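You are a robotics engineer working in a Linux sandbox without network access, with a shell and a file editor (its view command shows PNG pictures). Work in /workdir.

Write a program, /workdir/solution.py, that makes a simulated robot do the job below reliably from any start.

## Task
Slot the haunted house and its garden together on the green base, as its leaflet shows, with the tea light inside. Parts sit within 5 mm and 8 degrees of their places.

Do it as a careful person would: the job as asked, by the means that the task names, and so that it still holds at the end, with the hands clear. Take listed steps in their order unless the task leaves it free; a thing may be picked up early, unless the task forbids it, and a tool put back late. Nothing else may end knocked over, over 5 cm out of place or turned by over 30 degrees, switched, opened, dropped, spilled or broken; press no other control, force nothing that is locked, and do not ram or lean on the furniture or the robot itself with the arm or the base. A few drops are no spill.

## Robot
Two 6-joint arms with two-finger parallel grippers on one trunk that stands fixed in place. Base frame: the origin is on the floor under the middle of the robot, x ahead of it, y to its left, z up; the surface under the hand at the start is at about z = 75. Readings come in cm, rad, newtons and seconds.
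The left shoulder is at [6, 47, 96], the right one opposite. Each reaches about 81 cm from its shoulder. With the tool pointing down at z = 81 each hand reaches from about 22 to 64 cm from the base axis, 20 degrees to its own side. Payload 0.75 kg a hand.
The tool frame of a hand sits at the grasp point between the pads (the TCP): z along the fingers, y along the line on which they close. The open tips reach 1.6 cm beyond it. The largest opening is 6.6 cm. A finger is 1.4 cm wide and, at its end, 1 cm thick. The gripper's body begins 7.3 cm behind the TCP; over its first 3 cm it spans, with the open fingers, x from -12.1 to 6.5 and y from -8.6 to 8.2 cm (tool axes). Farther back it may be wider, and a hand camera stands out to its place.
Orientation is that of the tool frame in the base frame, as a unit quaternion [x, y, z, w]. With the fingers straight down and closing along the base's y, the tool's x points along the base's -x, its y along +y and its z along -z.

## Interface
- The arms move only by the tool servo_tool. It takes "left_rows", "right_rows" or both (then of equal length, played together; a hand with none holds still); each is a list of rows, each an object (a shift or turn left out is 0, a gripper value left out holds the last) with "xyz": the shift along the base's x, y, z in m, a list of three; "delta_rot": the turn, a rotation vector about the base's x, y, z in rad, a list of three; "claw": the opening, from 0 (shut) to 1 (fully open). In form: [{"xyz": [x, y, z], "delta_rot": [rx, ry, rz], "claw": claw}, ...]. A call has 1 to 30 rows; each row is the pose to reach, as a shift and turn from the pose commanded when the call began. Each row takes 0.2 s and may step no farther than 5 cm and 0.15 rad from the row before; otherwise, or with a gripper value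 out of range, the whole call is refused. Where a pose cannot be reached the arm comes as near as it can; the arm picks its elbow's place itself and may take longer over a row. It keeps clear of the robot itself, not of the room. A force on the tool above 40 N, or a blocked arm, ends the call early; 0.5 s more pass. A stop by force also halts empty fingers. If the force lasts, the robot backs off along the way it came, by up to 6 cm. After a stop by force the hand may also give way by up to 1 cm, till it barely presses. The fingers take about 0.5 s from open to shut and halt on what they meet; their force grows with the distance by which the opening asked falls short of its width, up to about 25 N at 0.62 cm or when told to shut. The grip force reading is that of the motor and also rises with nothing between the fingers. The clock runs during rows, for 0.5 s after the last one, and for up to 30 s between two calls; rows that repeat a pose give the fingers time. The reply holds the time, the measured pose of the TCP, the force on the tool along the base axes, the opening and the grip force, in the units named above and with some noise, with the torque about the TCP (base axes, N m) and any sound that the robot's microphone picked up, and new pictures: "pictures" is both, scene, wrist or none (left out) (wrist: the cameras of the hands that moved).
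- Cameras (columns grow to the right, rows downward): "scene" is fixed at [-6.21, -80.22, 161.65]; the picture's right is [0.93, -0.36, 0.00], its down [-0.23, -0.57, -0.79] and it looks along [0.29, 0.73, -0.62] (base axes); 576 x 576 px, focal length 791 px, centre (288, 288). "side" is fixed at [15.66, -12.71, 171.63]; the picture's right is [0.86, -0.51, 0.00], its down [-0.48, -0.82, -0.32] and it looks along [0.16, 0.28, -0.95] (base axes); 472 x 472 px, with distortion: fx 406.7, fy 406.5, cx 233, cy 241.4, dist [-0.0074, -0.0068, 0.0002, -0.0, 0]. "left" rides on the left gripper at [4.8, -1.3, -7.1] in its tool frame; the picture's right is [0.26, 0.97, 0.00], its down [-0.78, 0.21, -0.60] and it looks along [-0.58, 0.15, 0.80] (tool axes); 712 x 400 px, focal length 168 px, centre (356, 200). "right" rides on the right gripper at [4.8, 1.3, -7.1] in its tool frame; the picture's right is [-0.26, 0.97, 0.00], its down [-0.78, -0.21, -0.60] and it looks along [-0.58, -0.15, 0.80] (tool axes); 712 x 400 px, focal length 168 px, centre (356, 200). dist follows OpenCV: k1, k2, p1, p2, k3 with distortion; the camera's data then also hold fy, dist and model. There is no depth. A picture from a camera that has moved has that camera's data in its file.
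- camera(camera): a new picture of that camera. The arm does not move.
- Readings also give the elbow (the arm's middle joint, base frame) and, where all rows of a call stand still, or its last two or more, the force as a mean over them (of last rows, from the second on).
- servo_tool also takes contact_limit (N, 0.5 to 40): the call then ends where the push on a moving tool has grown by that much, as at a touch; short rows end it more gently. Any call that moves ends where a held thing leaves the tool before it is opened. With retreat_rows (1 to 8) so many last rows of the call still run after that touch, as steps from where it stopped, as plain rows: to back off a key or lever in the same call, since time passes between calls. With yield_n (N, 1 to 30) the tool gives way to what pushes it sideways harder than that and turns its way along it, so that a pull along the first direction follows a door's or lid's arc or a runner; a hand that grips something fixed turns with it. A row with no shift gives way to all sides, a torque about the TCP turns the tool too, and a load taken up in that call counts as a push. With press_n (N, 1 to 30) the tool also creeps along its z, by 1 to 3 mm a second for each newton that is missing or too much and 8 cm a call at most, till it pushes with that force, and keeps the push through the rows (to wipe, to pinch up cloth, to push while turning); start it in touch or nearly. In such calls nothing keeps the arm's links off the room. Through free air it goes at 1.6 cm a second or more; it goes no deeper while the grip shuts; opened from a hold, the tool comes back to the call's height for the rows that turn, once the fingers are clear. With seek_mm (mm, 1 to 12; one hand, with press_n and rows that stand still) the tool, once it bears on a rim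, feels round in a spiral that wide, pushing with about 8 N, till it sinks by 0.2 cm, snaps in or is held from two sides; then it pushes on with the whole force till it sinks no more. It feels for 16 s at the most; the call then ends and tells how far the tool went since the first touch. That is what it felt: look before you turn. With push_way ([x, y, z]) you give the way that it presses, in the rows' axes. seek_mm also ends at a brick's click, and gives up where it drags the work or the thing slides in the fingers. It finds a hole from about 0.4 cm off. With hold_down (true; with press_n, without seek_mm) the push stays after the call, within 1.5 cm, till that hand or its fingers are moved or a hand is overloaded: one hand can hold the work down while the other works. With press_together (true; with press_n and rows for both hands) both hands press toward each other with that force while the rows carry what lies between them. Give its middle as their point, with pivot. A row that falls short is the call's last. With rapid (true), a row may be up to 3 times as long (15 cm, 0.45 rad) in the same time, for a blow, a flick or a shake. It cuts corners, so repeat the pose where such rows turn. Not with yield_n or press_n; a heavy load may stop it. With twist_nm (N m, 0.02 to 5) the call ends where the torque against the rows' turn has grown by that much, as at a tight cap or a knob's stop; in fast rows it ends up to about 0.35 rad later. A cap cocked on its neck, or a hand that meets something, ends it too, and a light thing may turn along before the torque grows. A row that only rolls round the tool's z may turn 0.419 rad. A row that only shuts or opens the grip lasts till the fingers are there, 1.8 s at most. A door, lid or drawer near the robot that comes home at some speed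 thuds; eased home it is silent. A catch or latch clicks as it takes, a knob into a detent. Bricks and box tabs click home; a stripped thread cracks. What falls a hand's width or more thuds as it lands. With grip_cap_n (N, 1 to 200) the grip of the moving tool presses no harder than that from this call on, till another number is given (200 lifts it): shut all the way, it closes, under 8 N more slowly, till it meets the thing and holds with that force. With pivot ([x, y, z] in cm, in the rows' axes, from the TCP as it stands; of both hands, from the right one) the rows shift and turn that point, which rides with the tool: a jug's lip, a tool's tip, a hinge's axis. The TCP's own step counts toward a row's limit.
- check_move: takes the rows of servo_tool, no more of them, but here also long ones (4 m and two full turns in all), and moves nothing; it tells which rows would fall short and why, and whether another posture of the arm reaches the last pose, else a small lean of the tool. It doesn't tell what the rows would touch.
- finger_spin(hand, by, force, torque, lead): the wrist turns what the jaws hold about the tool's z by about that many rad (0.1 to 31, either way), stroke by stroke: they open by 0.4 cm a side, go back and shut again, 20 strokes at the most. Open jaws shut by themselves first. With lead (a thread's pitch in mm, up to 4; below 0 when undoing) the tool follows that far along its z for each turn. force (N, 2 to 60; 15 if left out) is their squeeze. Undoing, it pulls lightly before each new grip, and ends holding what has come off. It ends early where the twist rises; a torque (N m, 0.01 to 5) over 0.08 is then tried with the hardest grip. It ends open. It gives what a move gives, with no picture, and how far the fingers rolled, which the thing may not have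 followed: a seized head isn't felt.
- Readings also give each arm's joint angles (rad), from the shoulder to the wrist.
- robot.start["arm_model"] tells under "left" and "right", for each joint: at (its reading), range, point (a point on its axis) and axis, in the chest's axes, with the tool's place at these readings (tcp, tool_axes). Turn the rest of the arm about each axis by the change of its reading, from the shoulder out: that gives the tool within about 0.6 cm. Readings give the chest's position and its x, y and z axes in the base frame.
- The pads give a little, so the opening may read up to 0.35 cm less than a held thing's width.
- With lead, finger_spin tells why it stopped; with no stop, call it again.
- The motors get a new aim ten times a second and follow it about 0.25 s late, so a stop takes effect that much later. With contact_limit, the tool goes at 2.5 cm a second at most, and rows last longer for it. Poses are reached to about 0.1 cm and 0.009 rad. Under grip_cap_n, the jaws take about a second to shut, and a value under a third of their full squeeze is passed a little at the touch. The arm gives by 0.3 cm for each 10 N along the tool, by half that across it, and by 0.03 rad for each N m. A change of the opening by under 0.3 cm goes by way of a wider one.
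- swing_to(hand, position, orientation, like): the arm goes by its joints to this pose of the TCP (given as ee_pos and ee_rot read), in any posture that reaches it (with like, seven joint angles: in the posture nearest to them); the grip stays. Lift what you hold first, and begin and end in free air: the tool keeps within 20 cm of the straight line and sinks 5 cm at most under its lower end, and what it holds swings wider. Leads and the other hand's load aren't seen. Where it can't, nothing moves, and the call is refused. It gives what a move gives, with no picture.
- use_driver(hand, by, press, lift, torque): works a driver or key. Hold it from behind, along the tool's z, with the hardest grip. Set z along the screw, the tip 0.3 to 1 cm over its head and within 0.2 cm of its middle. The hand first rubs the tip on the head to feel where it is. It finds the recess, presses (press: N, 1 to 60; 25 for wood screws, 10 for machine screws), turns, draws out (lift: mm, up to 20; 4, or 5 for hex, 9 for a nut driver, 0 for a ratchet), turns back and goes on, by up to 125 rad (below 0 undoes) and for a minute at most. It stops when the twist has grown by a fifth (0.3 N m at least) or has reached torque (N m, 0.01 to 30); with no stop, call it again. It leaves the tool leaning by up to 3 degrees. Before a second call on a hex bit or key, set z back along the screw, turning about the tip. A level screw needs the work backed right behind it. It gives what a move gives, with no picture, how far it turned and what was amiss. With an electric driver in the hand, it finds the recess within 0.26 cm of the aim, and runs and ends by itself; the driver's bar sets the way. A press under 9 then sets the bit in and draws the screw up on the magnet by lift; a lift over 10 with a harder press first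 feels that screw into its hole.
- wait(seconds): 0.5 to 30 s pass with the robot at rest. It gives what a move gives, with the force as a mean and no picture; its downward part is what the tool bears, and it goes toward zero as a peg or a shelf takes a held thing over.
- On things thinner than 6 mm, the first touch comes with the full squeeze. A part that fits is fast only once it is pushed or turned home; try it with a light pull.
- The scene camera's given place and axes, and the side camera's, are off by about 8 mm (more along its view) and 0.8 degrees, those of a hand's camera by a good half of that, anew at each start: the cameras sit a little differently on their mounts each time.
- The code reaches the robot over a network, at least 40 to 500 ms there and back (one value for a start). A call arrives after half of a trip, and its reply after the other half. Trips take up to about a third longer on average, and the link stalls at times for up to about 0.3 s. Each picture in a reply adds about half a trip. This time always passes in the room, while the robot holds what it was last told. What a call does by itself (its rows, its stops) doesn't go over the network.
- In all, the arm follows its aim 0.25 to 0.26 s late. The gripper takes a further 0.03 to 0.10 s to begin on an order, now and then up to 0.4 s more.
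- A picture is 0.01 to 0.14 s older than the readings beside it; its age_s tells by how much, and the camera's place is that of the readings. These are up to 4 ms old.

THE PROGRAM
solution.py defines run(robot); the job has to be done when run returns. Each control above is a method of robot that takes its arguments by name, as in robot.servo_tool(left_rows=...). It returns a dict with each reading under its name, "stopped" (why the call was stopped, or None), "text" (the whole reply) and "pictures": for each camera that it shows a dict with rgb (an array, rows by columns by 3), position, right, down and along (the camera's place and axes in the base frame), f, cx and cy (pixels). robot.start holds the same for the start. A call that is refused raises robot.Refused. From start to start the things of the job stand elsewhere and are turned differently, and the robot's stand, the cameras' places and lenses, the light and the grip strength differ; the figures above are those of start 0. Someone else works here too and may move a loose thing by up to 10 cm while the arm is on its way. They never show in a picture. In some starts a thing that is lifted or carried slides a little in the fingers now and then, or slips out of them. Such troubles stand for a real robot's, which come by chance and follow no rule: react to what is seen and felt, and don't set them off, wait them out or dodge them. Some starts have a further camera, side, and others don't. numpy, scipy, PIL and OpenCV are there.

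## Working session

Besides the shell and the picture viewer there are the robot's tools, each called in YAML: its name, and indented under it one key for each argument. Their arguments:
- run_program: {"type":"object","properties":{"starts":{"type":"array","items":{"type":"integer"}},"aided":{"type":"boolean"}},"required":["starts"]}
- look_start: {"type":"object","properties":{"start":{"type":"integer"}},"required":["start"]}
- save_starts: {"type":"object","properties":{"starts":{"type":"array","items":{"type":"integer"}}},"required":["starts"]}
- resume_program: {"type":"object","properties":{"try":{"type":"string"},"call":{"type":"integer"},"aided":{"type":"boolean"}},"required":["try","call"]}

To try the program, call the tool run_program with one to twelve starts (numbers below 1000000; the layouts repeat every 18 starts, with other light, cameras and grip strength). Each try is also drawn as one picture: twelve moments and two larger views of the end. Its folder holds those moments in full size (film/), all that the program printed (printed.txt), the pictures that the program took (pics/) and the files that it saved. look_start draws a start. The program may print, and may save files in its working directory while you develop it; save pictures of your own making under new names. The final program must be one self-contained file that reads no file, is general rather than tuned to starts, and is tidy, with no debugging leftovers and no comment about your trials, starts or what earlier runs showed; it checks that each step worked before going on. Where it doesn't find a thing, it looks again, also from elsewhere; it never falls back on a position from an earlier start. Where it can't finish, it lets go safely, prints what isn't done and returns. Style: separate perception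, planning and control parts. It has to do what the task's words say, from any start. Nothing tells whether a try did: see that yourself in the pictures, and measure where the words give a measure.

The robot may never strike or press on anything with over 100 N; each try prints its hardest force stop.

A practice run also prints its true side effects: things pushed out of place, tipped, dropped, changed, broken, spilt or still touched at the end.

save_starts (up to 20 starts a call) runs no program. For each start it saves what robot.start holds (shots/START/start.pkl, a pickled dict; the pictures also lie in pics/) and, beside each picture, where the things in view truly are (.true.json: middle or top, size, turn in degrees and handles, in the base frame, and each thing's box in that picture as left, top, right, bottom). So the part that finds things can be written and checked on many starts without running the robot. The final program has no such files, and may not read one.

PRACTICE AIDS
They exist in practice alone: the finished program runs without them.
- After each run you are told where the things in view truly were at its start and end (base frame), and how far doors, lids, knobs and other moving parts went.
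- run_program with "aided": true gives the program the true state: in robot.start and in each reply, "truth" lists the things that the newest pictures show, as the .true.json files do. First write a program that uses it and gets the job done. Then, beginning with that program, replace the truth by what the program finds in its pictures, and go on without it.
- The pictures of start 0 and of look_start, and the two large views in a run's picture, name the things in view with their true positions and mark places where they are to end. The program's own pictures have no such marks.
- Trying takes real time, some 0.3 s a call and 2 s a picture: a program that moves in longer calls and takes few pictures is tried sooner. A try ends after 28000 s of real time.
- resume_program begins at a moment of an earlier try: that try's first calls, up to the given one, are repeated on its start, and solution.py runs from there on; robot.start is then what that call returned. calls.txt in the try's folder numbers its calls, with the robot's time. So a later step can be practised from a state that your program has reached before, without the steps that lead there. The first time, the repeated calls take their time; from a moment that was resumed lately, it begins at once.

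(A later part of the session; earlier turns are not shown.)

```bash
cd /workdir && wc -l dev/src/*.py && grep -h "take tall tree" runs/0{39,43}_*/trace.txt | head -60
```

```text
   186 dev/src/m0_geometry.py
   437 dev/src/m1_models.py
   721 dev/src/m2_perception.py
   588 dev/src/m3_planning.py
   199 dev/src/m4_control.py
   559 dev/src/m5_job.py
  2690 total
[315 638s] take tall tree right lean 18 pinch [0.  0.  7.4] at [ 44.25 -13.24  75.39] tilt 0 -> base False
[352 711s] take tall tree left lean 9 pinch [ 0.  -2.2  6.8] at [24.79 11.41 75.46] tilt 2 -> forked tree True
[331 643s] take tall tree right lean 9 pinch [0.  0.  7.4] at [ 44.45 -18.03  75.47] tilt 0 -> base False
[362 709s] take tall tree left lean 9 pinch [ 0.  -2.2  6.8] at [24.18  5.5  75.43] tilt 0 -> forked tree True
[441 837s] take tall tree right lean 9 pinch [0.  0.  7.4] at [ 54.29 -18.52  75.34] tilt 0 -> base False
[477 906s] take tall tree left lean 9 pinch [0.  2.2 6.8] at [36.54  0.67 75.32] tilt 0 -> forked tree True
[348 669s] take tall tree right lean 9 pinch [0.  0.  7.4] at [ 49.05 -18.67  75.41] tilt 0 -> base False
[380 735s] take tall tree left lean 9 pinch [ 0.  -2.2  6.8] at [31.16  3.87 75.38] tilt 0 -> forked tree True
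[354 683s] take tall tree right lean 9 pinch [0.  0.  7.4] at [ 44.65 -17.8   75.4 ] tilt 0 -> base False
[394 757s] take tall tree left lean 9 pinch [ 0.  -2.2  6.8] at [25.24  1.01 75.5 ] tilt 0 -> forked tree True
[389 922s] take tall tree right lean 9 pinch [0.  0.  7.4] at [ 54.74 -17.72  75.4 ] tilt 0 -> base False
[420 993s] take tall tree left lean 8 pinch [ 0.  -2.2  6.8] at [34.59  4.24 75.35] tilt 1 -> forked tree True
[396 819s] take tall tree right lean 9 pinch [0.  0.  7.4] at [ 49.92 -18.24  75.43] tilt 0 -> base False
[428 891s] take tall tree left lean 9 pinch [ 0.  -2.2  6.8] at [31.89  2.41 75.46] tilt 0 -> forked tree True
[346 778s] take tall tree right lean 9 pinch [0.  0.  7.4] at [ 44.23 -13.26  75.53] tilt 0 -> base False
[387 862s] take tall tree left lean 10 pinch [ 0.  -2.2  6.8] at [25.76  8.   75.55] tilt 1 -> forked tree True
[347 718s] take tall tree right lean 9 pinch [0.  0.  7.4] at [ 48.79 -13.42  75.43] tilt 0 -> base False
[386 795s] take tall tree left lean 9 pinch [ 0.  -2.2  6.8] at [30.28  5.38 75.44] tilt 0 -> forked tree True
[155 453s] take tall tree right lean 9 pinch [0.  0.  7.4] at [ 55.04 -18.4   75.4 ] tilt 0 -> base False
[194 531s] take tall tree left lean 18 pinch [0.  2.2 6.8] at [35.97  3.95 75.35] tilt 2 -> forked tree True
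[321 650s] take tall tree left lean 27 pinch [ 0.  -2.2  6.8] at [ 39.13 -13.61  75.39] tilt 0 -> forked tree True
[355 676s] take tall tree right lean 9 pinch [0.  0.  7.4] at [ 49.44 -18.51  75.37] tilt 0 -> base False
[392 746s] take tall tree left lean 9 pinch [ 0.  -2.2  6.8] at [31.05  2.61 75.44] tilt 0 -> forked tree True
[337 709s] take tall tree right lean 9 pinch [0.  0.  7.4] at [ 43.5  -18.85  75.45] tilt 0 -> base False
[367 778s] take tall tree left lean 9 pinch [ 0.  -2.2  6.8] at [23.71  4.5  75.44] tilt 2 -> forked tree True
[390 830s] take tall tree right lean 9 pinch [0.  0.  7.4] at [ 45.05 -17.68  75.44] tilt 0 -> base False
[425 908s] take tall tree left lean 9 pinch [ 0.  -2.2  6.8] at [26.12  3.56 75.43] tilt 0 -> forked tree True
[365 738s] take tall tree right lean 9 pinch [0.  0.  7.4] at [ 49.27 -13.53  75.41] tilt 0 -> base False
[397 812s] take tall tree left lean 9 pinch [ 0.  -2.2  6.8] at [30.03  7.06 75.46] tilt 1 -> forked tree True
[336 746s] take tall tree right lean 18 pinch [0.  0.  7.4] at [ 44.18 -13.09  75.33] tilt 0 -> base False
[372 828s] take tall tree left lean 9 pinch [ 0.  -2.2  6.8] at [24.62 11.1  75.51] tilt 2 -> forked tree True
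[332 703s] take tall tree right lean 9 pinch [0.  0.  7.4] at [ 44.47 -17.99  75.42] tilt 0 -> base False
[364 778s] take tall tree left lean 9 pinch [ 0.  -2.2  6.8] at [24.1   5.54 75.48] tilt 0 -> forked tree True
[419 838s] take tall tree right lean 9 pinch [0.  0.  7.4] at [ 54.27 -18.55  75.35] tilt 0 -> base False
[460 926s] take tall tree left lean 0 pinch [ 0.  -2.2  6.8] at [36.54  0.83 75.4 ] tilt 0 -> forked tree True
[458 1015s] take tall tree right lean 9 pinch [0.  0.  7.4] at [ 54.83 -17.66  75.42] tilt 0 -> base False
[489 1091s] take tall tree left lean 9 pinch [ 0.  -2.2  6.8] at [34.53  4.16 75.38] tilt 0 -> forked tree True
[515 1093s] take tall tree right lean 9 pinch [0.  0.  7.4] at [ 55.   -18.46  75.39] tilt 0 -> base False
[545 1159s] take tall tree left lean 9 pinch [ 0.  -2.2  6.8] at [36.05  4.14 75.41] tilt 1 -> forked tree True
[320 649s] take tall tree left lean 27 pinch [ 0.  -2.2  6.8] at [ 39.05 -13.69  75.38] tilt 0 -> forked tree True
[420 798s] take tall tree right lean 9 pinch [0.  0.  7.4] at [ 55.02 -18.37  75.36] tilt 0 -> base False
[454 867s] take tall tree left lean 9 pinch [ 0.  -2.2  6.8] at [36.14  4.34 75.36] tilt 0 -> forked tree True
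[352 690s] take tall tree right lean 9 pinch [0.  0.  7.4] at [ 43.94 -18.37  75.5 ] tilt 1 -> base False
[383 760s] take tall tree left lean 9 pinch [ 0.  -2.2  6.8] at [23.55  3.09 75.43] tilt 0 -> forked tree True
[371 708s] take tall tree right lean 9 pinch [0.  0.  7.4] at [ 49.28 -18.28  75.38] tilt 0 -> base False
[410 787s] take tall tree left lean 9 pinch [ 0.  -2.2  6.8] at [29.82  6.2  75.38] tilt 0 -> forked tree True
```

```bash
cd /workdir && cat dev/src/m5*.py
```

```text
# ==================================================================================================
# The job
# ==================================================================================================

LEAFLET_BY_RACK = pose(15.8, 24.1, -BOARD)
LEAFLET_DOUBT = spread((0.5, 0.5, 0.05), (0.1, 0.3, 0.7))
PUMPKINS = ("first pumpkin", "second pumpkin")
LOOSE = ("roof", "tea light", *PUMPKINS)
UNDER_ROOF = tuple(STEPS)[:5]
ATTEMPTS = 12
MOST_KNOCKS = 3
OUTLOOKS = {"right": ((31, -16), (46, -14), (36, -28), (36, -4)), "left": ((31, 26), (44, 24), (38, 12), (30, 40))}

AT_TIPS = pose(*TIP)
GRASP_TOLERANCE = spread((0.2, 0.12, 0.15), (1.5, 3, 1.5))
PLATE_TOLERANCE = spread((0.07, 0.12, 0.22), (1.2, 1.5, 1.0))
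ROUND_TOLERANCE = spread((0.08, 0.08, 0.22), (2.5, 2.5, 30))
HOVER = 0.5
FEELING, SEATING = 8.0, 12.0


def deviation(name, first, second):
    """The distance in cm and the angle in degrees between two poses of a part, apart from its symmetry."""
    shape = SHAPES[name]
    distance = np.linalg.norm(apply(first, shape.centre) - apply(second, shape.centre))
    if shape.round:
        return distance, angle_between(first[:3, 2], second[:3, 2])
    return distance, min(np.degrees(np.linalg.norm(to_twist(inverse(first @ spin) @ second)[3:]))
                         for spin in spins(name))


def spans(name, grip, gap):
    """Whether shut fingers stand far enough apart to hold a part."""
    return gap > max(hold_of(name, grip).width - 0.9, 0.07)


class Job:
    """Puts the kit together, part by part, and checks each move in the pictures of both hands."""

    def __init__(self, robot):
        self.world = World(robot.start)
        self.arms = Arms(robot, self.world)
        self.views, self.sightings = [], {}
        self.stations = {name: [] for name in SHAPES}
        self.failed, self.jammed = [], []

    # ---- Looking -----------------------------------------------------------------------------

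    def look(self, *sides, focus=None):
        """Takes pictures and updates the world from them, also for what was moved, the part in focus last."""
        world = self.world
        self.views, self.sightings = self.arms.pictures(sides), {name: [] for name in [*SHAPES, *SIDES]}
        for view in self.views:
            track(world, view, view.side)
        if "base" in world.local:
            self.sightings["base"] = track_base(world, self.views)
        for view in self.views:
            for name in [*world.things(), other(view.side)]:
                if name not in (focus, "base") and world.parent.get(name) not in SIDES:
                    self.sightings[name].append(track(world, view, name))
        for name in ("base", *LOOSE):
            seen = pooled(self.sightings[name])
            if seen.amount > 12 * SHAPES[name].radius and seen.share < 0.33 and world.parent[name] is None:
                find(world, self.views, name, world.centre(name), least=CLEAR)
        if focus:
            self.sightings[focus] = [track(world, view, focus) for view in self.views]

    def confirm(self, name):
        """Whether the newest views show a thing. One that they don't show clearly is sought in them anew."""
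        world, sightings = self.world, self.sightings[name]
        if any(sighting.clear for sighting in sightings):
            return True
        least = max([0.45] + [sighting.share for sighting in sightings if sighting])
        guess = world.parent[name], world.local[name]
        return find(world, self.views, name, world.centre(name), [guess], least) or any(sightings)

    def look_at_load(self, name, *sides):
        """Measures how a part sits in the fingers."""
        self.check_load(name)
        self.look(*sides)
        return measure_grip(self.world, self.views, name)

    def overhead(self, side, x, y, height=104.0):
        """Takes a hand high above a spot, or as near to it as the arm reaches."""
        chain, spot = self.world.chains[side], np.array([x, y, height])
        while (joints := reachable(chain, moved(HAND_DOWN, spot))) is None:
            spot += 0.08 * (chain.forward(parking(chain))[:3, 3] - spot)
        self.go(side, joints, MAX_GAP)

    def calibrate(self, side):
        """Finds how a hand's camera sits, from pictures of the fingers against one background or another."""
        for spot in OUTLOOKS[side]:
            self.overhead(side, *spot)
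            views = []
            for gap in (1.5, 4.0, MAX_GAP):
                self.arms.grip(side, gap)
                views += self.arms.pictures([side])
            if fit_mount(self.world, views):
                return

    def survey(self):
        """Finds the boards, the leaflet and the loose parts, and calibrates the arms on the way."""
        world, views = self.world, []
        for side in OUTLOOKS:
            self.calibrate(side)
        for spots in zip(*OUTLOOKS.values()):
            for side, spot in zip(OUTLOOKS, spots):
                self.overhead(side, *spot)
            self.look(*SIDES)
            views += self.views
            for name in BOARDS:
                if name not in world.local:
                    find(world, views[-4:], name)
            if all(name in world.local for name in BOARDS) and len(views) > 2:
                break
        else:
            raise Setback("the base and the racks were not all found")
        world.put("leaflet", None, world.frame("garden rack") @ LEAFLET_BY_RACK, LEAFLET_DOUBT)
        for view in views:
            track(world, view, "leaflet")
        for name in LOOSE:
            find(world, views[-4:], name)
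        for name in LOOSE:
            if name not in world.local:
                self.search(name)
            elif name in PUMPKINS:
                self.search(name, world.centre(name))

    def views_of(self, spot, distances):
        """Looks at a spot from two sides with a free hand."""
        world, views = self.world, []
        free = [side for side in SIDES if not world.held(side)]
        for side in sorted(free * 2, key=lambda side: np.linalg.norm(world.chains[side].shoulder - spot)):
            taken = [world.frame(eye(view.side), view)[:3, 3] for view in views]
            if len(views) < 2 and (joints := search_viewpoint(world, side, spot, taken, distances)) is not None:
                self.go(side, joints, MAX_GAP)
                self.look(side)
                views += self.views
        return views

    def guesses(self, name):
        """The (parent, pose) at which a thing is believed to be, or was lately."""
        world = self.world
        present = [(world.parent[name], world.local[name])] if name in world.local else []
        return [*present, *self.stations[name][-2:], *([RACKED[name]] if name in RACKED else [])]

    def inspect(self, name, spot):
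        """Whether a close look shows a thing near a spot."""
        views = self.views_of(spot, (15, 19, 26) if SHAPES[name].radius < 4 else (24, 29))
        return bool(views) and find(self.world, views, name, spot, self.guesses(name))

    def search(self, name, last=None):
        """Looks for a thing where it last was, and then all over the bench. Returns whether it is found.

        What is seen from afar has to pass a close look, or else it is noted as a decoy.
        """
        world, decoys = self.world, []
        spots = [apply(world.frame(board), (x, y, 0)) for board, x, y in (
            ("base", 12, 2), ("garden rack", -12, 0), ("garden rack", 9, -8), ("garden rack", 12, 12),
            ("garden rack", -8, -10), ("wall rack", 9, -6), ("base", -6, 0), ("wall rack", -9, 0))]
        if last is not None:
            if self.inspect(name, last):
                return True
            decoys.append(last)
            spots.sort(key=lambda spot: np.linalg.norm((spot - last)[:2]))
        for spot in spots:
            views = self.views_of(spot, (24, 29))
            while views and len(decoys) < 6 and find(world, views, name, None, self.guesses(name), decoys=decoys):
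                seen = world.centre(name)
                if self.inspect(name, seen):
                    return True
                decoys.append(seen)
        return False

    # ---- Moving ------------------------------------------------------------------------------

    def go(self, side, joints, gap=None):
        """Takes an arm through free air to these joints; the other arm makes way if it has to."""
        world = self.world
        if joints is None:
            raise Setback("the place is out of reach")
        traveller = Traveller(world, side, gap)
        unhindered = Traveller(world, side, gap, with_other_arm=False).clearance(joints)
        stations = traveller.route(joints) if traveller.clearance(joints) >= min(unhindered, FREE) else None
        if stations is None:
            self.send_off(other(side))
            stations = Traveller(world, side, gap).any_route(joints)
        load = world.held(side)
        if stations is None or not self.arms.travel(side, stations, gap):
            if load:
                self.check_load(load)
            raise Setback("the arm did not get through")

    def park(self, side, way=Traveller.route):
        """Takes an arm out of the other's way. Returns whether it got there."""
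        stations = way(Traveller(self.world, side), parking(self.world.chains[side]))
        return stations is not None and self.arms.travel(side, stations)

    def send_off(self, side):
        """Parks an arm, after the other one if that hems it in."""
        if not self.park(side):
            self.park(other(side))
            if not self.park(side, Traveller.any_route):
                raise Setback("the arm could not make way")

    def make_room(self, side, tool):
        """Sends the other arm off if it is near a pose that this one is about to take."""
        world, joints = self.world, self.world.chains[side].solve(tool)
        if joints is None:
            raise Setback("the place is out of reach")
        obstacles = Obstacles(world.supposing(side, joints), other(side))
        if obstacles.clearance(world.true_joints(other(side)), world.gaps[other(side)]) < FREE - 0.5:
            self.send_off(other(side))

    def withdraw(self, side, least=0.0, slanting=False):
        """Lifts a hand into free air, straight up or slanting away from what is near."""
        world = self.world
        start, traveller = world.frame(side), Traveller(world, side, with_other_arm=False)
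        joints = traveller.free_above(start, least, traveller.slant(start) if slanting else 0)
        if joints is not None:
            top = world.chains[side].forward(joints)
            if top[2, 3] - start[2, 3] > 0.2:
                self.arms.line(side, top)

    def in_fingers(self, name):
        side = self.world.parent[name]
        return side in SIDES and spans(name, inverse(self.world.local[name]), self.world.gaps[side])

    def check_load(self, name):
        if not self.in_fingers(name):
            raise Setback("it is not in the fingers")

    # ---- Taking ------------------------------------------------------------------------------

    def take(self, name, transfer):
        """Brings the fingers round a part, shuts them and lifts it clear."""
        world, arms, side = self.world, self.arms, transfer.side
        source, centre = world.frame(name), world.centre(name)
        planned, gap = transfer.source @ transfer.grip, opening(name, transfer.grip)

        def tool():
            if SHAPES[name].round:
                return moved(planned, world.centre(name) - centre)
            return world.frame(name) @ inverse(source) @ planned

        def watch_part():
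            if world.parent[name] is None:
                lay(world, name, world.frame(name), 0.2, 2)
            self.look(side, focus=name)
            if not self.confirm(name):
                raise Setback("it is not where it was")
            distance, angle = deviation(name, world.frame(name), source)
            if distance > 1.0 or angle > 14:
                raise Setback("it lies otherwise than it did")

        self.make_room(side, planned)
        self.go(side, Traveller(world, side, gap, False).free_above(planned, 2), gap)
        watch_part()
        top = apply(world.frame(name), SHAPES[name].corners)[:, 2].max() - apply(tool(), TIP)[2]
        arms.settle(side, moved(tool(), (top + 0.6) * UP), AT_TIPS, 2 * GRASP_TOLERANCE, 3)
        if not arms.line(side, tool(), 0.5, contact_limit=15):
            raise Setback("the fingers met something")
        if world.parent[name] is None:
            watch_part()
        if arms.settle(side, tool(), AT_TIPS, GRASP_TOLERANCE) > 3:
            raise Setback("the fingers did not get round it")
        self.stations[name].append((world.parent[name], world.local[name]))
        if edgewise(name, transfer.grip):
            arms.touch_down(side, 0.6, FEELING - 2)
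        width = hold_of(name, transfer.grip).width
        arms.shut(side, width)
        if not spans(name, transfer.grip, world.gaps[side]) or world.gaps[side] > width + 0.5:
            arms.grip(side, gap)
            raise Setback("the fingers did not shut on it")
        self.enter_grip(name, side)
        if not arms.draw_out(side, 1.6):
            arms.grip(side, gap)
            world.put(name, *self.stations[name][-1], spread(0.2, 2))
            raise Setback("it sticks")
        self.withdraw(side)

    def enter_grip(self, name, side):
        """Notes that the fingers hold a part, which they have drawn into their middle."""
        world = self.world
        world.attach(name, side)
        hold = hold_of(name, inverse(world.local[name]))
        world.local[name] = moved(world.local[name], [0, -apply(world.local[name], (0, hold.y, hold.z))[1], 0])
        world.loosen(name, spread((0.1, 0.04, 0.1), (1.5, 3, 1.5)), pinch_frame(world, name))

    # ---- Putting -----------------------------------------------------------------------------

    def put(self, name, place):
        """Carries the held part to a place, feels it in and lets it go."""
        way = Descent(self.world, name, place)
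        self.make_room(way.side, way.tool(0))
        self.go(way.side, way.top)
        self.check_load(name)
        self.watch(way)
        for entry, floor in zip(place.entries, [*(entry + 1.0 for entry in place.entries[1:]), None]):
            self.thread(way, entry, floor)
        if place.final and name in UNSTEADY:
            self.true_up(way)
        self.release(name, way.side, place)

    def watch(self, way):
        """Brings the other hand's camera to where it sees a held part above its entry."""
        world, helper = self.world, other(way.side)
        twins = [world.supposing(way.side, way.joints(height)) for height in (way.place.entries[0], 0)]
        obstacles = Obstacles(world, helper)
        for twin in twins:
            obstacles.add_arm(twin, way.side)
        for joints in best_viewpoints(twins[0], helper, way.name, obstacles)[:4]:
            stations = Traveller(world, helper, MAX_GAP).route(joints)
            if stations is not None and self.arms.travel(helper, stations, MAX_GAP):
                return
        if not self.park(helper, Traveller.any_route):
            raise Setback("the other arm could not make way")

    def thread(self, way, entry, floor):
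        """Takes the part through an entry, down to a height or else home. It aims off against its misses."""
        world, arms, strays = self.world, self.arms, [np.zeros(2)]
        for attempt, probe in enumerate((0, 0, 0, 0.17, -0.17)):
            way.aside = aside = [probe, 0] - np.mean(strays, axis=0)
            self.line_up(way, entry)
            self.enter(way, entry)
            self.lower(way, floor, FEELING + attempt)
            way.aside = (0.0, 0.0)
            if floor and way.height() < floor + 0.4 or self.sits(way):
                return
            strays.append(np.clip(way.stray() - aside, -0.35, 0.35))
            arms.relax(way.side)
            arms.line(way.side, moved(world.frame(way.side), (entry + 1.0 - way.height()) * UP), 0.5)
        self.jammed.append(way.place)
        raise Setback("it does not go in")

    def line_up(self, way, entry):
        """Brings the part to just above an entry, by turns of looking and correcting."""
        world, arms, name, side, place = self.world, self.arms, way.name, way.side, way.place
        tolerance = (ROUND_TOLERANCE if SHAPES[name].round else PLATE_TOLERANCE) * (1 if entry else 2)
        board, before, chain = "base" if place.final else place.parent, place.frame(world), world.chains[side]
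        for attempt in range(5):
            if not self.look_at_load(name, *([side] if attempt % 2 else [other(side), side])) and attempt > 1:
                raise Setback("it is not seen in the fingers")
            if entry == place.entries[0] and deviation(name, world.local[name], way.grip)[1] > 12:
                raise Setback("it has turned in the fingers")
            if not self.confirm(board):
                self.withdraw(side)
                self.search(board, world.centre(board))
                raise Setback("its place was not seen")
            if np.linalg.norm((place.frame(world) - before)[:3, 3]) > 1.5:
                raise Setback("its place has moved")
            aim = chain.forward(chain.swung(way.joints(entry), HOVER))
            miss = arms.miss(side, aim, way.foot())
            if np.linalg.norm(miss[:2]) > 0.7 or np.abs(miss / tolerance)[3:].max() > 4:
                arms.settle(side, way.tool(max(way.height(), entry + 1.0)), way.foot(), 3 * tolerance, 2)
            left = arms.settle(side, aim, way.foot(), tolerance, 5, entry > 0)
            if left < 1.5 and np.abs(miss / tolerance).max() < 4:
                return

    def enter(self, way, entry):
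        """Dips the part to the level of an entry and, unless it is in, takes out the drift of the dip."""
        arms, side = self.arms, way.side
        for _ in range(3):
            above = way.height() - entry
            if above < 0.2 or not arms.dip(side, above + 0.1, contact_limit=8):
                break
        if entry and way.height() > entry - 0.3 and arms.push(side) < FEELING - 2:
            inward = unit((self.world.chains[side].shoulder - self.world.centre(way.name)) * [1, 1, 0])
            window = spread((0.13, 0.13 if SHAPES[way.name].round else 0.19, 0.25), (4, 4, 3))
            arms.settle(side, moved(way.tool(way.height()), 0.05 * inward), way.foot(), window, 4)

    def lower(self, way, floor, force):
        """Lowers the part in short steps till it is at a height, or resists with about this force."""
        arms, side = self.arms, way.side
        start, top = self.world.frame(side), way.height()
        height, aimed, progress = top, top, 1.0
        while height > (floor + 0.25 if floor else -0.8) and height - aimed < 1.2:
            seating = way.name not in UNSTEADY and height < min(0.45, way.place.entries[-1] / 2)
            step = ((SEATING if seating else force) - arms.push(side)) / STIFFNESS
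            if step < 0.15 and progress < 0.1:
                return
            aimed -= np.clip(step, 0.15, 0.45)
            free = arms.line(side, moved(start, (aimed - top) * UP), 0.45, True, contact_limit=15)
            self.check_load(way.name)
            height, progress = way.height(), height - way.height()
            if not free:
                return

    def sits(self, way):
        """Whether the held part is home. The push may have shifted the base and the parts near it a little."""
        world, name = self.world, way.name
        world.loosen("base", spread((0.05, 0.05, 0.005), (0.01, 0.01, 0.2)))
        for part in contents(world, "base"):
            if np.linalg.norm(world.centre(part) - world.centre(name)) < 9:
                world.loosen(part, JOSTLED)
        self.look_at_load(name, other(way.side), way.side)
        home, shape = way.place.frame(world), SHAPES[name]
        distance, angle = deviation(name, world.frame(name), home)
        across = apply(inverse(home) @ world.frame(name), (0, 0, shape.foot[1] / 2))[0] * (shape.kind == "plate")
        return way.height() < 0.3 and distance < 0.65 and abs(across) < 0.3 and angle < (14 if shape.round else 8)

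    def true_up(self, way):
        """Draws the roof, or the bat and the roof with it, to the middle of the play along the ridge."""
        world, arms, name, side = self.world, self.arms, way.name, way.side
        for _ in range(3):
            middle = apply(world.frame("base") @ STEPS[name], SHAPES[name].centre)
            ridge = world.frame("base")[:3, 0]
            miss = (middle - world.centre(name)) @ ridge
            if abs(miss) < 0.17:
                return
            arms.relax(side)
            arms.settle(side, moved(world.frame(side), miss * ridge + 0.05 * UP), AT_TIPS, spread(0.11, 2), 3)
            if "roof" in contents(world, "base"):
                world.loosen("roof", 2 * JOSTLED)
            self.look_at_load(name, other(side), side)

    def release(self, name, side, place):
        """Opens the fingers, draws them off and checks that the part stays."""
        world, arms = self.world, self.arms
        board = "base" if place.final else place.parent
        seat = world.within(place.parent, board) @ place.local
        self.stations[name].append((board, seat))
        arms.relax(side)
        arms.grip(side, opening(name, inverse(world.local[name]), releasing=True))
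        world.put(name, board, seat, spread(0.15, 4 if SHAPES[name].round else 2))
        self.withdraw(side, 1.0, slanting=True)
        self.look(other(side), side, focus=name)
        if not self.confirm(name):
            raise Setback("it did not stay where it was put")
        if place.final and self.in_place(name):
            world.put(name, board, seat if SHAPES[name].round else world.within(name, board), SEATED)

    # ---- The steps ---------------------------------------------------------------------------

    def in_place(self, name):
        if name not in self.world.local or self.world.parent[name] in SIDES:
            return False
        distance, angle = deviation(name, self.world.within(name, "base"), STEPS[name])
        return distance < 0.46 and angle < (20 if name in PUMPKINS else 7.5)

    def advance(self, name, aside=False):
        """Moves a part one leg on: to its place, to where it can be gripped anew, or aside."""
        world = self.world
        if world.parent[name] not in SIDES:
            self.jammed.clear()
            transfer = plan_transfer(world, name, self.failed, (), aside and built_up(world, name))
            if transfer is None:
                raise Setback("no grip was found for it")
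            self.failed.append((transfer.side, transfer.grip))
            self.take(name, transfer)
        self.look_at_load(name, world.parent[name])
        transfer = plan_transfer(world, name, (), self.jammed, aside and built_up(world, name))
        if transfer is None:
            raise Setback("no way was found to put it down")
        self.put(name, transfer.place)
        self.failed.clear()

    def recover(self, name):
        """Lifts the hands clear and finds out where a part is. Returns whether that is known."""
        world, last = self.world, None
        held = name in world.local and self.in_fingers(name)
        if name in world.local:
            last = world.centre(name)
            if world.parent[name] in SIDES and not held:
                last[2] = ground(world, last)[0]
                world.forget(name)
        for side in SIDES:
            self.withdraw(side)
        return held or self.search(name, last) or self.search(name)

    def fit(self, name, unsure=False, aside=False):
        """Takes a part to its place or aside, and starts afresh after a setback. Returns whether it got there."""
        self.failed.clear()
        for _ in range(ATTEMPTS):
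            if self.arms.knocks >= MOST_KNOCKS:
                print(f"{name}: the arms keep meeting things, so it is left")
                break
            try:
                if (unsure or name not in self.world.local or name in PUMPKINS) and not self.recover(name):
                    print(f"{name}: it was not found")
                    break
                if not self.in_place(name):
                    self.advance(name, aside)
                if aside or self.in_place(name):
                    return True
                unsure = False
            except Setback as setback:
                print(f"{name}: {setback}")
                unsure = True
        self.let_go(name)
        return False

    def review(self, names):
        """Looks at the house from several sides. Returns those of the parts that don't show in their places.

        The roof hides much of the walls, and bears witness for them by sitting right.
        """
        world, sightings, taken = self.world, {name: [] for name in names}, []
        for side in SIDES * 2:
            joints = search_viewpoint(world, side, apply(world.frame("base"), (0, 0, 5)), taken, (22, 27))
            if joints is not None:
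                self.go(side, joints, MAX_GAP)
                self.look(side)
                taken.append(world.frame(eye(side))[:3, 3])
                for name in names:
                    sightings[name] += self.sightings[name]
        shown = [name for name in names if any(sightings[name]) and self.in_place(name)]
        hidden = UNDER_ROOF if "roof" in shown else ("tea light",)
        return [name for name in names if name not in (*shown, *hidden)]

    def pair_pumpkins(self):
        """Gives the left hole to the pumpkin that lies nearer to the left arm."""
        world = self.world
        if all(name in world.local for name in PUMPKINS):
            first, second = (np.linalg.norm(world.centre(name) - world.chains["left"].shoulder) for name in PUMPKINS)
            if second < first:
                world.swap(*PUMPKINS)

    def let_go(self, name):
        """Sets a part that is still held down on a free spot, and lifts the hands clear."""
        world, arms = self.world, self.arms
        if name in world.local and (side := world.parent[name]) in SIDES:
            with contextlib.suppress(Setback):
                self.go(side, above_free_spot(world, name))
            lowest = apply(world.frame(name), SHAPES[name].corners)[:, 2].min()
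            arms.line(side, moved(world.frame(side), (TABLE_Z - lowest) * UP), 0.5, contact_limit=8)
            arms.grip(side, opening(name, inverse(world.local[name]), releasing=True))
            world.attach(name, None)
        for side in SIDES:
            self.withdraw(side)

    def run(self):
        world, done = self.world, []
        try:
            self.survey()
            self.pair_pumpkins()
            for name in PUMPKINS:
                if name in world.local and hemmed_in(world, name):
                    self.fit(name, aside=True)
            for name in STEPS:
                if NEEDS.get(name) in (None, *done) and self.fit(name):
                    done.append(name)
            for name in self.review(done):
                print(f"{name}: it does not show in its place")
                done.remove(name)
                if NEEDS.get(name) in (None, *done) and self.fit(name, unsure=True):
                    done.append(name)
            for side in SIDES:
                self.send_off(side)
        except Setback as setback:
            print(setback)
        left = [name for name in STEPS if name not in done]
        print("Not done: " + ", ".join(left) if left else "All parts are in their places.")


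def run(robot):
    Job(robot).run()
```

```bash
cd /workdir && cat dev/src/m4*.py
```

```text
# ==================================================================================================
# Control
# ==================================================================================================

DEAD_BAND = np.array([4.6, 13.0, 6.2, 2.6, 2.3, 5.3]) / 1000
SCATTER = np.array([2.2, 2.5, 3.0, 2.2, 2.6, 3.2]) / 1000
ENCODER_STEP = 0.00153
ROW_SHIFT, ROW_TURN, ROWS_PER_CALL = 3.5, 0.125, 21
STIFFNESS = 12.0
HARDEST_PUSH, FREE_PULL = 13.0, 5.5


class Arms:
    """Moves the arms through joint angles, and takes up the play of each joint as it reverses.

    `aim` holds the readings at which an arm would rest if nothing touched it, and `play` how far each
    joint's command stands off that.
    """

    def __init__(self, robot, world):
        self.robot, self.world, self.reply = robot, world, robot.start
        self.aim = dict(world.joints)
        self.play = {side: np.zeros(6) for side in SIDES}
        self.knocks = 0

    def _call(self, **arguments):
        try:
            self.reply = self.robot.servo_tool(**arguments)
        except self.robot.Refused as refusal:
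            raise Setback(f"a move was refused ({refusal})") from refusal
        self.world.read(self.reply)
        return self.reply

    def pictures(self, sides):
        """Views of the hands' cameras, with the arms at rest."""
        reply = self._call(pictures="wrist", **{side + "_rows": [{"xyz": [0, 0, 0]}] for side in sides})
        self.world.age()
        return [View(self.world, side, reply["pictures"][side]) for side in sides]

    def push(self, side):
        """The force in N with which a hand presses down, the joints' friction included."""
        return self.reply[side + "_wrist_force"][2]

    def grip(self, side, gap):
        self._call(**{side + "_rows": [{"xyz": [0, 0, 0], "claw": gap / MAX_GAP}] * 2})

    def shut(self, side, width):
        """Shuts the fingers on a thing. A plate is first eased into their middle, as a snatch can wedge it."""
        if width <= PLY:
            self.grip(side, width + 0.08)
            self.relax(side)
        self.grip(side, 0)
        self.relax(side)

    def _send(self, side, commands, gap=None, **options):
        """Plays commanded joints, from the present ones on. Returns whether nothing stopped the arm."""
        chain, tools = self.world.chains[side], []
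        for last, command in zip(commands, commands[1:]):
            step = to_twist(inverse(chain.forward(last)) @ chain.forward(command))
            count = int(max(np.linalg.norm(step[:3]) / 4.2, np.linalg.norm(step[3:]) / 0.14)) + 1
            tools += [chain.forward(joints) for joints in np.linspace(last, command, count + 1)[1:]]
        origin = chain.forward(commands[0])
        for first in range(0, len(tools), ROWS_PER_CALL):
            batch = tools[first:first + ROWS_PER_CALL]
            rows = [{"xyz": list((tool - origin)[:3, 3] / 100),
                     "delta_rot": list(to_twist(tool @ inverse(origin))[3:])} for tool in batch]
            if gap is not None:
                rows[0]["claw"] = gap / MAX_GAP
            if self._call(**{side + "_rows": rows}, **options)["stopped"]:
                return False
            origin = batch[-1]
        return True

    def follow(self, side, path, gap=None, pressing=False, **options):
        """Takes an arm through true joints, one for each row. Returns whether nothing stopped it.

        When pressing, the arm is taken to stand off its aim by contact rather than by friction.
        """
        before, play = self.world.joints[side], self.play[side]
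        aim = self.aim[side] if pressing else before
        commands = [aim + play]
        for joints in path - self.world.error(side):
            moving = np.abs(joints - aim) > 0.45 * ENCODER_STEP
            play = np.where(moving, np.sign(joints - aim) * DEAD_BAND, play)
            aim = np.where(moving, joints, aim)
            commands.append(aim + play)
        done = self._send(side, commands, gap, **options)
        after = self.world.joints[side]
        if not pressing:
            stuck = np.abs(after - before) < 1.5 * ENCODER_STEP
            play = np.where(stuck, np.clip(commands[-1] - after, -DEAD_BAND, DEAD_BAND), play)
        self.aim[side] = aim if pressing and done and "short by" not in self.reply["text"] else after
        self.play[side] = play if done else np.zeros(6)
        return done

    def relax(self, side):
        """Takes the push off an arm, so that nothing springs when the fingers open."""
        self._send(side, [self.aim[side] + self.play[side], self.world.joints[side]])
        self.aim[side], self.play[side] = self.world.joints[side], np.zeros(6)

    def travel(self, side, stations, gap=None):
        """Goes through stations in joint space at an even pace, and ends gently."""
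        chain, last, path = self.world.chains[side], self.world.true_joints(side), []
        for station in stations:
            tools = [chain.forward(joints) for joints in np.linspace(last, station, 25)]
            steps = np.array([to_twist(inverse(first) @ second) for first, second in zip(tools, tools[1:])])
            rows = 24 * (np.linalg.norm(steps.reshape(-1, 2, 3), axis=2) / [ROW_SHIFT, ROW_TURN]).max()
            if rows > 0.02:
                path += list(np.linspace(last, station, int(rows) + 2)[1:])
            last = station
        path = path or [last]
        if len(path) > 2:
            path.insert(-1, 0.3 * path[-2] + 0.7 * path[-1])
        for rows in (path, [last]):
            if not self.follow(side, rows, gap):
                self.knocks += "left the tool" not in self.reply["stopped"]
                break
            if (miss := np.linalg.norm(self.miss(side, chain.forward(last))[:3])) < 2.5 or miss > 5:
                return miss < 2.5
        return False

    def line(self, side, tool, pace=1.0, pressing=False, **options):
        """Moves the tool straight to a pose, by `pace` cm a row."""
        chain = self.world.chains[side]
        start = chain.forward(self.aim[side] + self.world.error(side)) if pressing else self.world.frame(side)
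        step = to_twist(inverse(start) @ tool)
        count = int(max(np.linalg.norm(step[:3]) / pace, np.linalg.norm(step[3:]) / 0.06)) + 1
        path = [chain.solve(start @ from_twist(step * share)) for share in np.linspace(0, 1, count + 1)[1:]]
        return all(joints is not None for joints in path) and self.follow(side, path, None, pressing, **options)

    def touch_down(self, side, most, force):
        """Lowers the tool in short steps, by so much at most, till it presses with about this force."""
        start = self.world.frame(side)
        for depth in np.arange(0.2, most + 0.1, 0.2):
            if self.push(side) < force:
                self.line(side, moved(start, -depth * UP), pressing=True)

    def draw_out(self, side, height):
        """Lifts what a hand grips by about a height, and rocks it edgeways while it binds.

        Returns whether it came free; if not, the hand is back where it was.
        """
        start, lift, aside = self.world.frame(side), height, 0.0
        for _ in range(6):
            self.line(side, moved(start, lift * UP + aside * np.cross(UP, start[:3, 1])), 0.4, pressing=True)
            if self.world.frame(side)[2, 3] > start[2, 3] + 0.55 * height:
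                return True
            if self.push(side) > -FREE_PULL:
                lift += 0.4
            else:
                aside = -aside or 0.4
        self.line(side, start, 0.4, pressing=True)
        self.relax(side)
        return False

    def miss(self, side, tool, about=np.eye(4)):
        """The twist that is left to a tool pose, in a frame that rides with the tool."""
        return to_twist(inverse(self.world.frame(side) @ about) @ tool @ about)

    def dip(self, side, depth, **options):
        """Lowers the tool by the shoulder alone, so that no other joint adds its scatter."""
        return self.follow(side, [self.world.chains[side].swung(self.world.true_joints(side), -depth)], **options)

    def _correction(self, side, miss, effect):
        """The turns that best remove a miss, given that each joint that moves adds some scatter."""
        options = []
        for chosen in itertools.product((0, 1), repeat=6):
            used = effect * chosen
            turns = np.linalg.solve(used.T @ used + np.eye(6) / 0.15 ** 2, used.T @ miss)
            scatter = SCATTER * np.where(turns * self.play[side] < 0, 1.4, 1)
            options.append((((used @ turns - miss) ** 2).sum() + ((used * scatter) ** 2).sum(), turns))
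        return min(options, key=lambda option: option[0])[1]

    def settle(self, side, tool, about, tolerance, tries=4, dipping=False):
        """Corrects by the joint readings. Returns the miss that is left, in units of the tolerance.

        Before dipping, a miss along the arc of the shoulder counts by its height alone.
        """
        world = self.world
        for attempt in range(tries + 1):
            miss, scale = self.miss(side, tool, about), np.diag(1 / tolerance)
            effect = adjoint(inverse(world.frame(side) @ about)) @ world.chains[side].twists(world.true_joints(side))
            if dipping:
                scale[:, 2] -= (np.arange(6) != 2) * effect[:, 1] / effect[2, 1] / tolerance
            left = np.abs(scale @ miss).max()
            if attempt and self.push(side) > HARDEST_PUSH:
                self.relax(side)
                return np.inf
            if left < 1 or attempt == tries:
                return left
            if np.linalg.norm(miss[:3]) > 0.8 or np.linalg.norm(miss[3:]) > 0.1:
                self.line(side, tool, 0.7)
            else:
                turns = self._correction(side, scale @ miss, scale @ effect)
                if not turns.any():
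                    return left
                self.follow(side, [world.true_joints(side) + turns])
```

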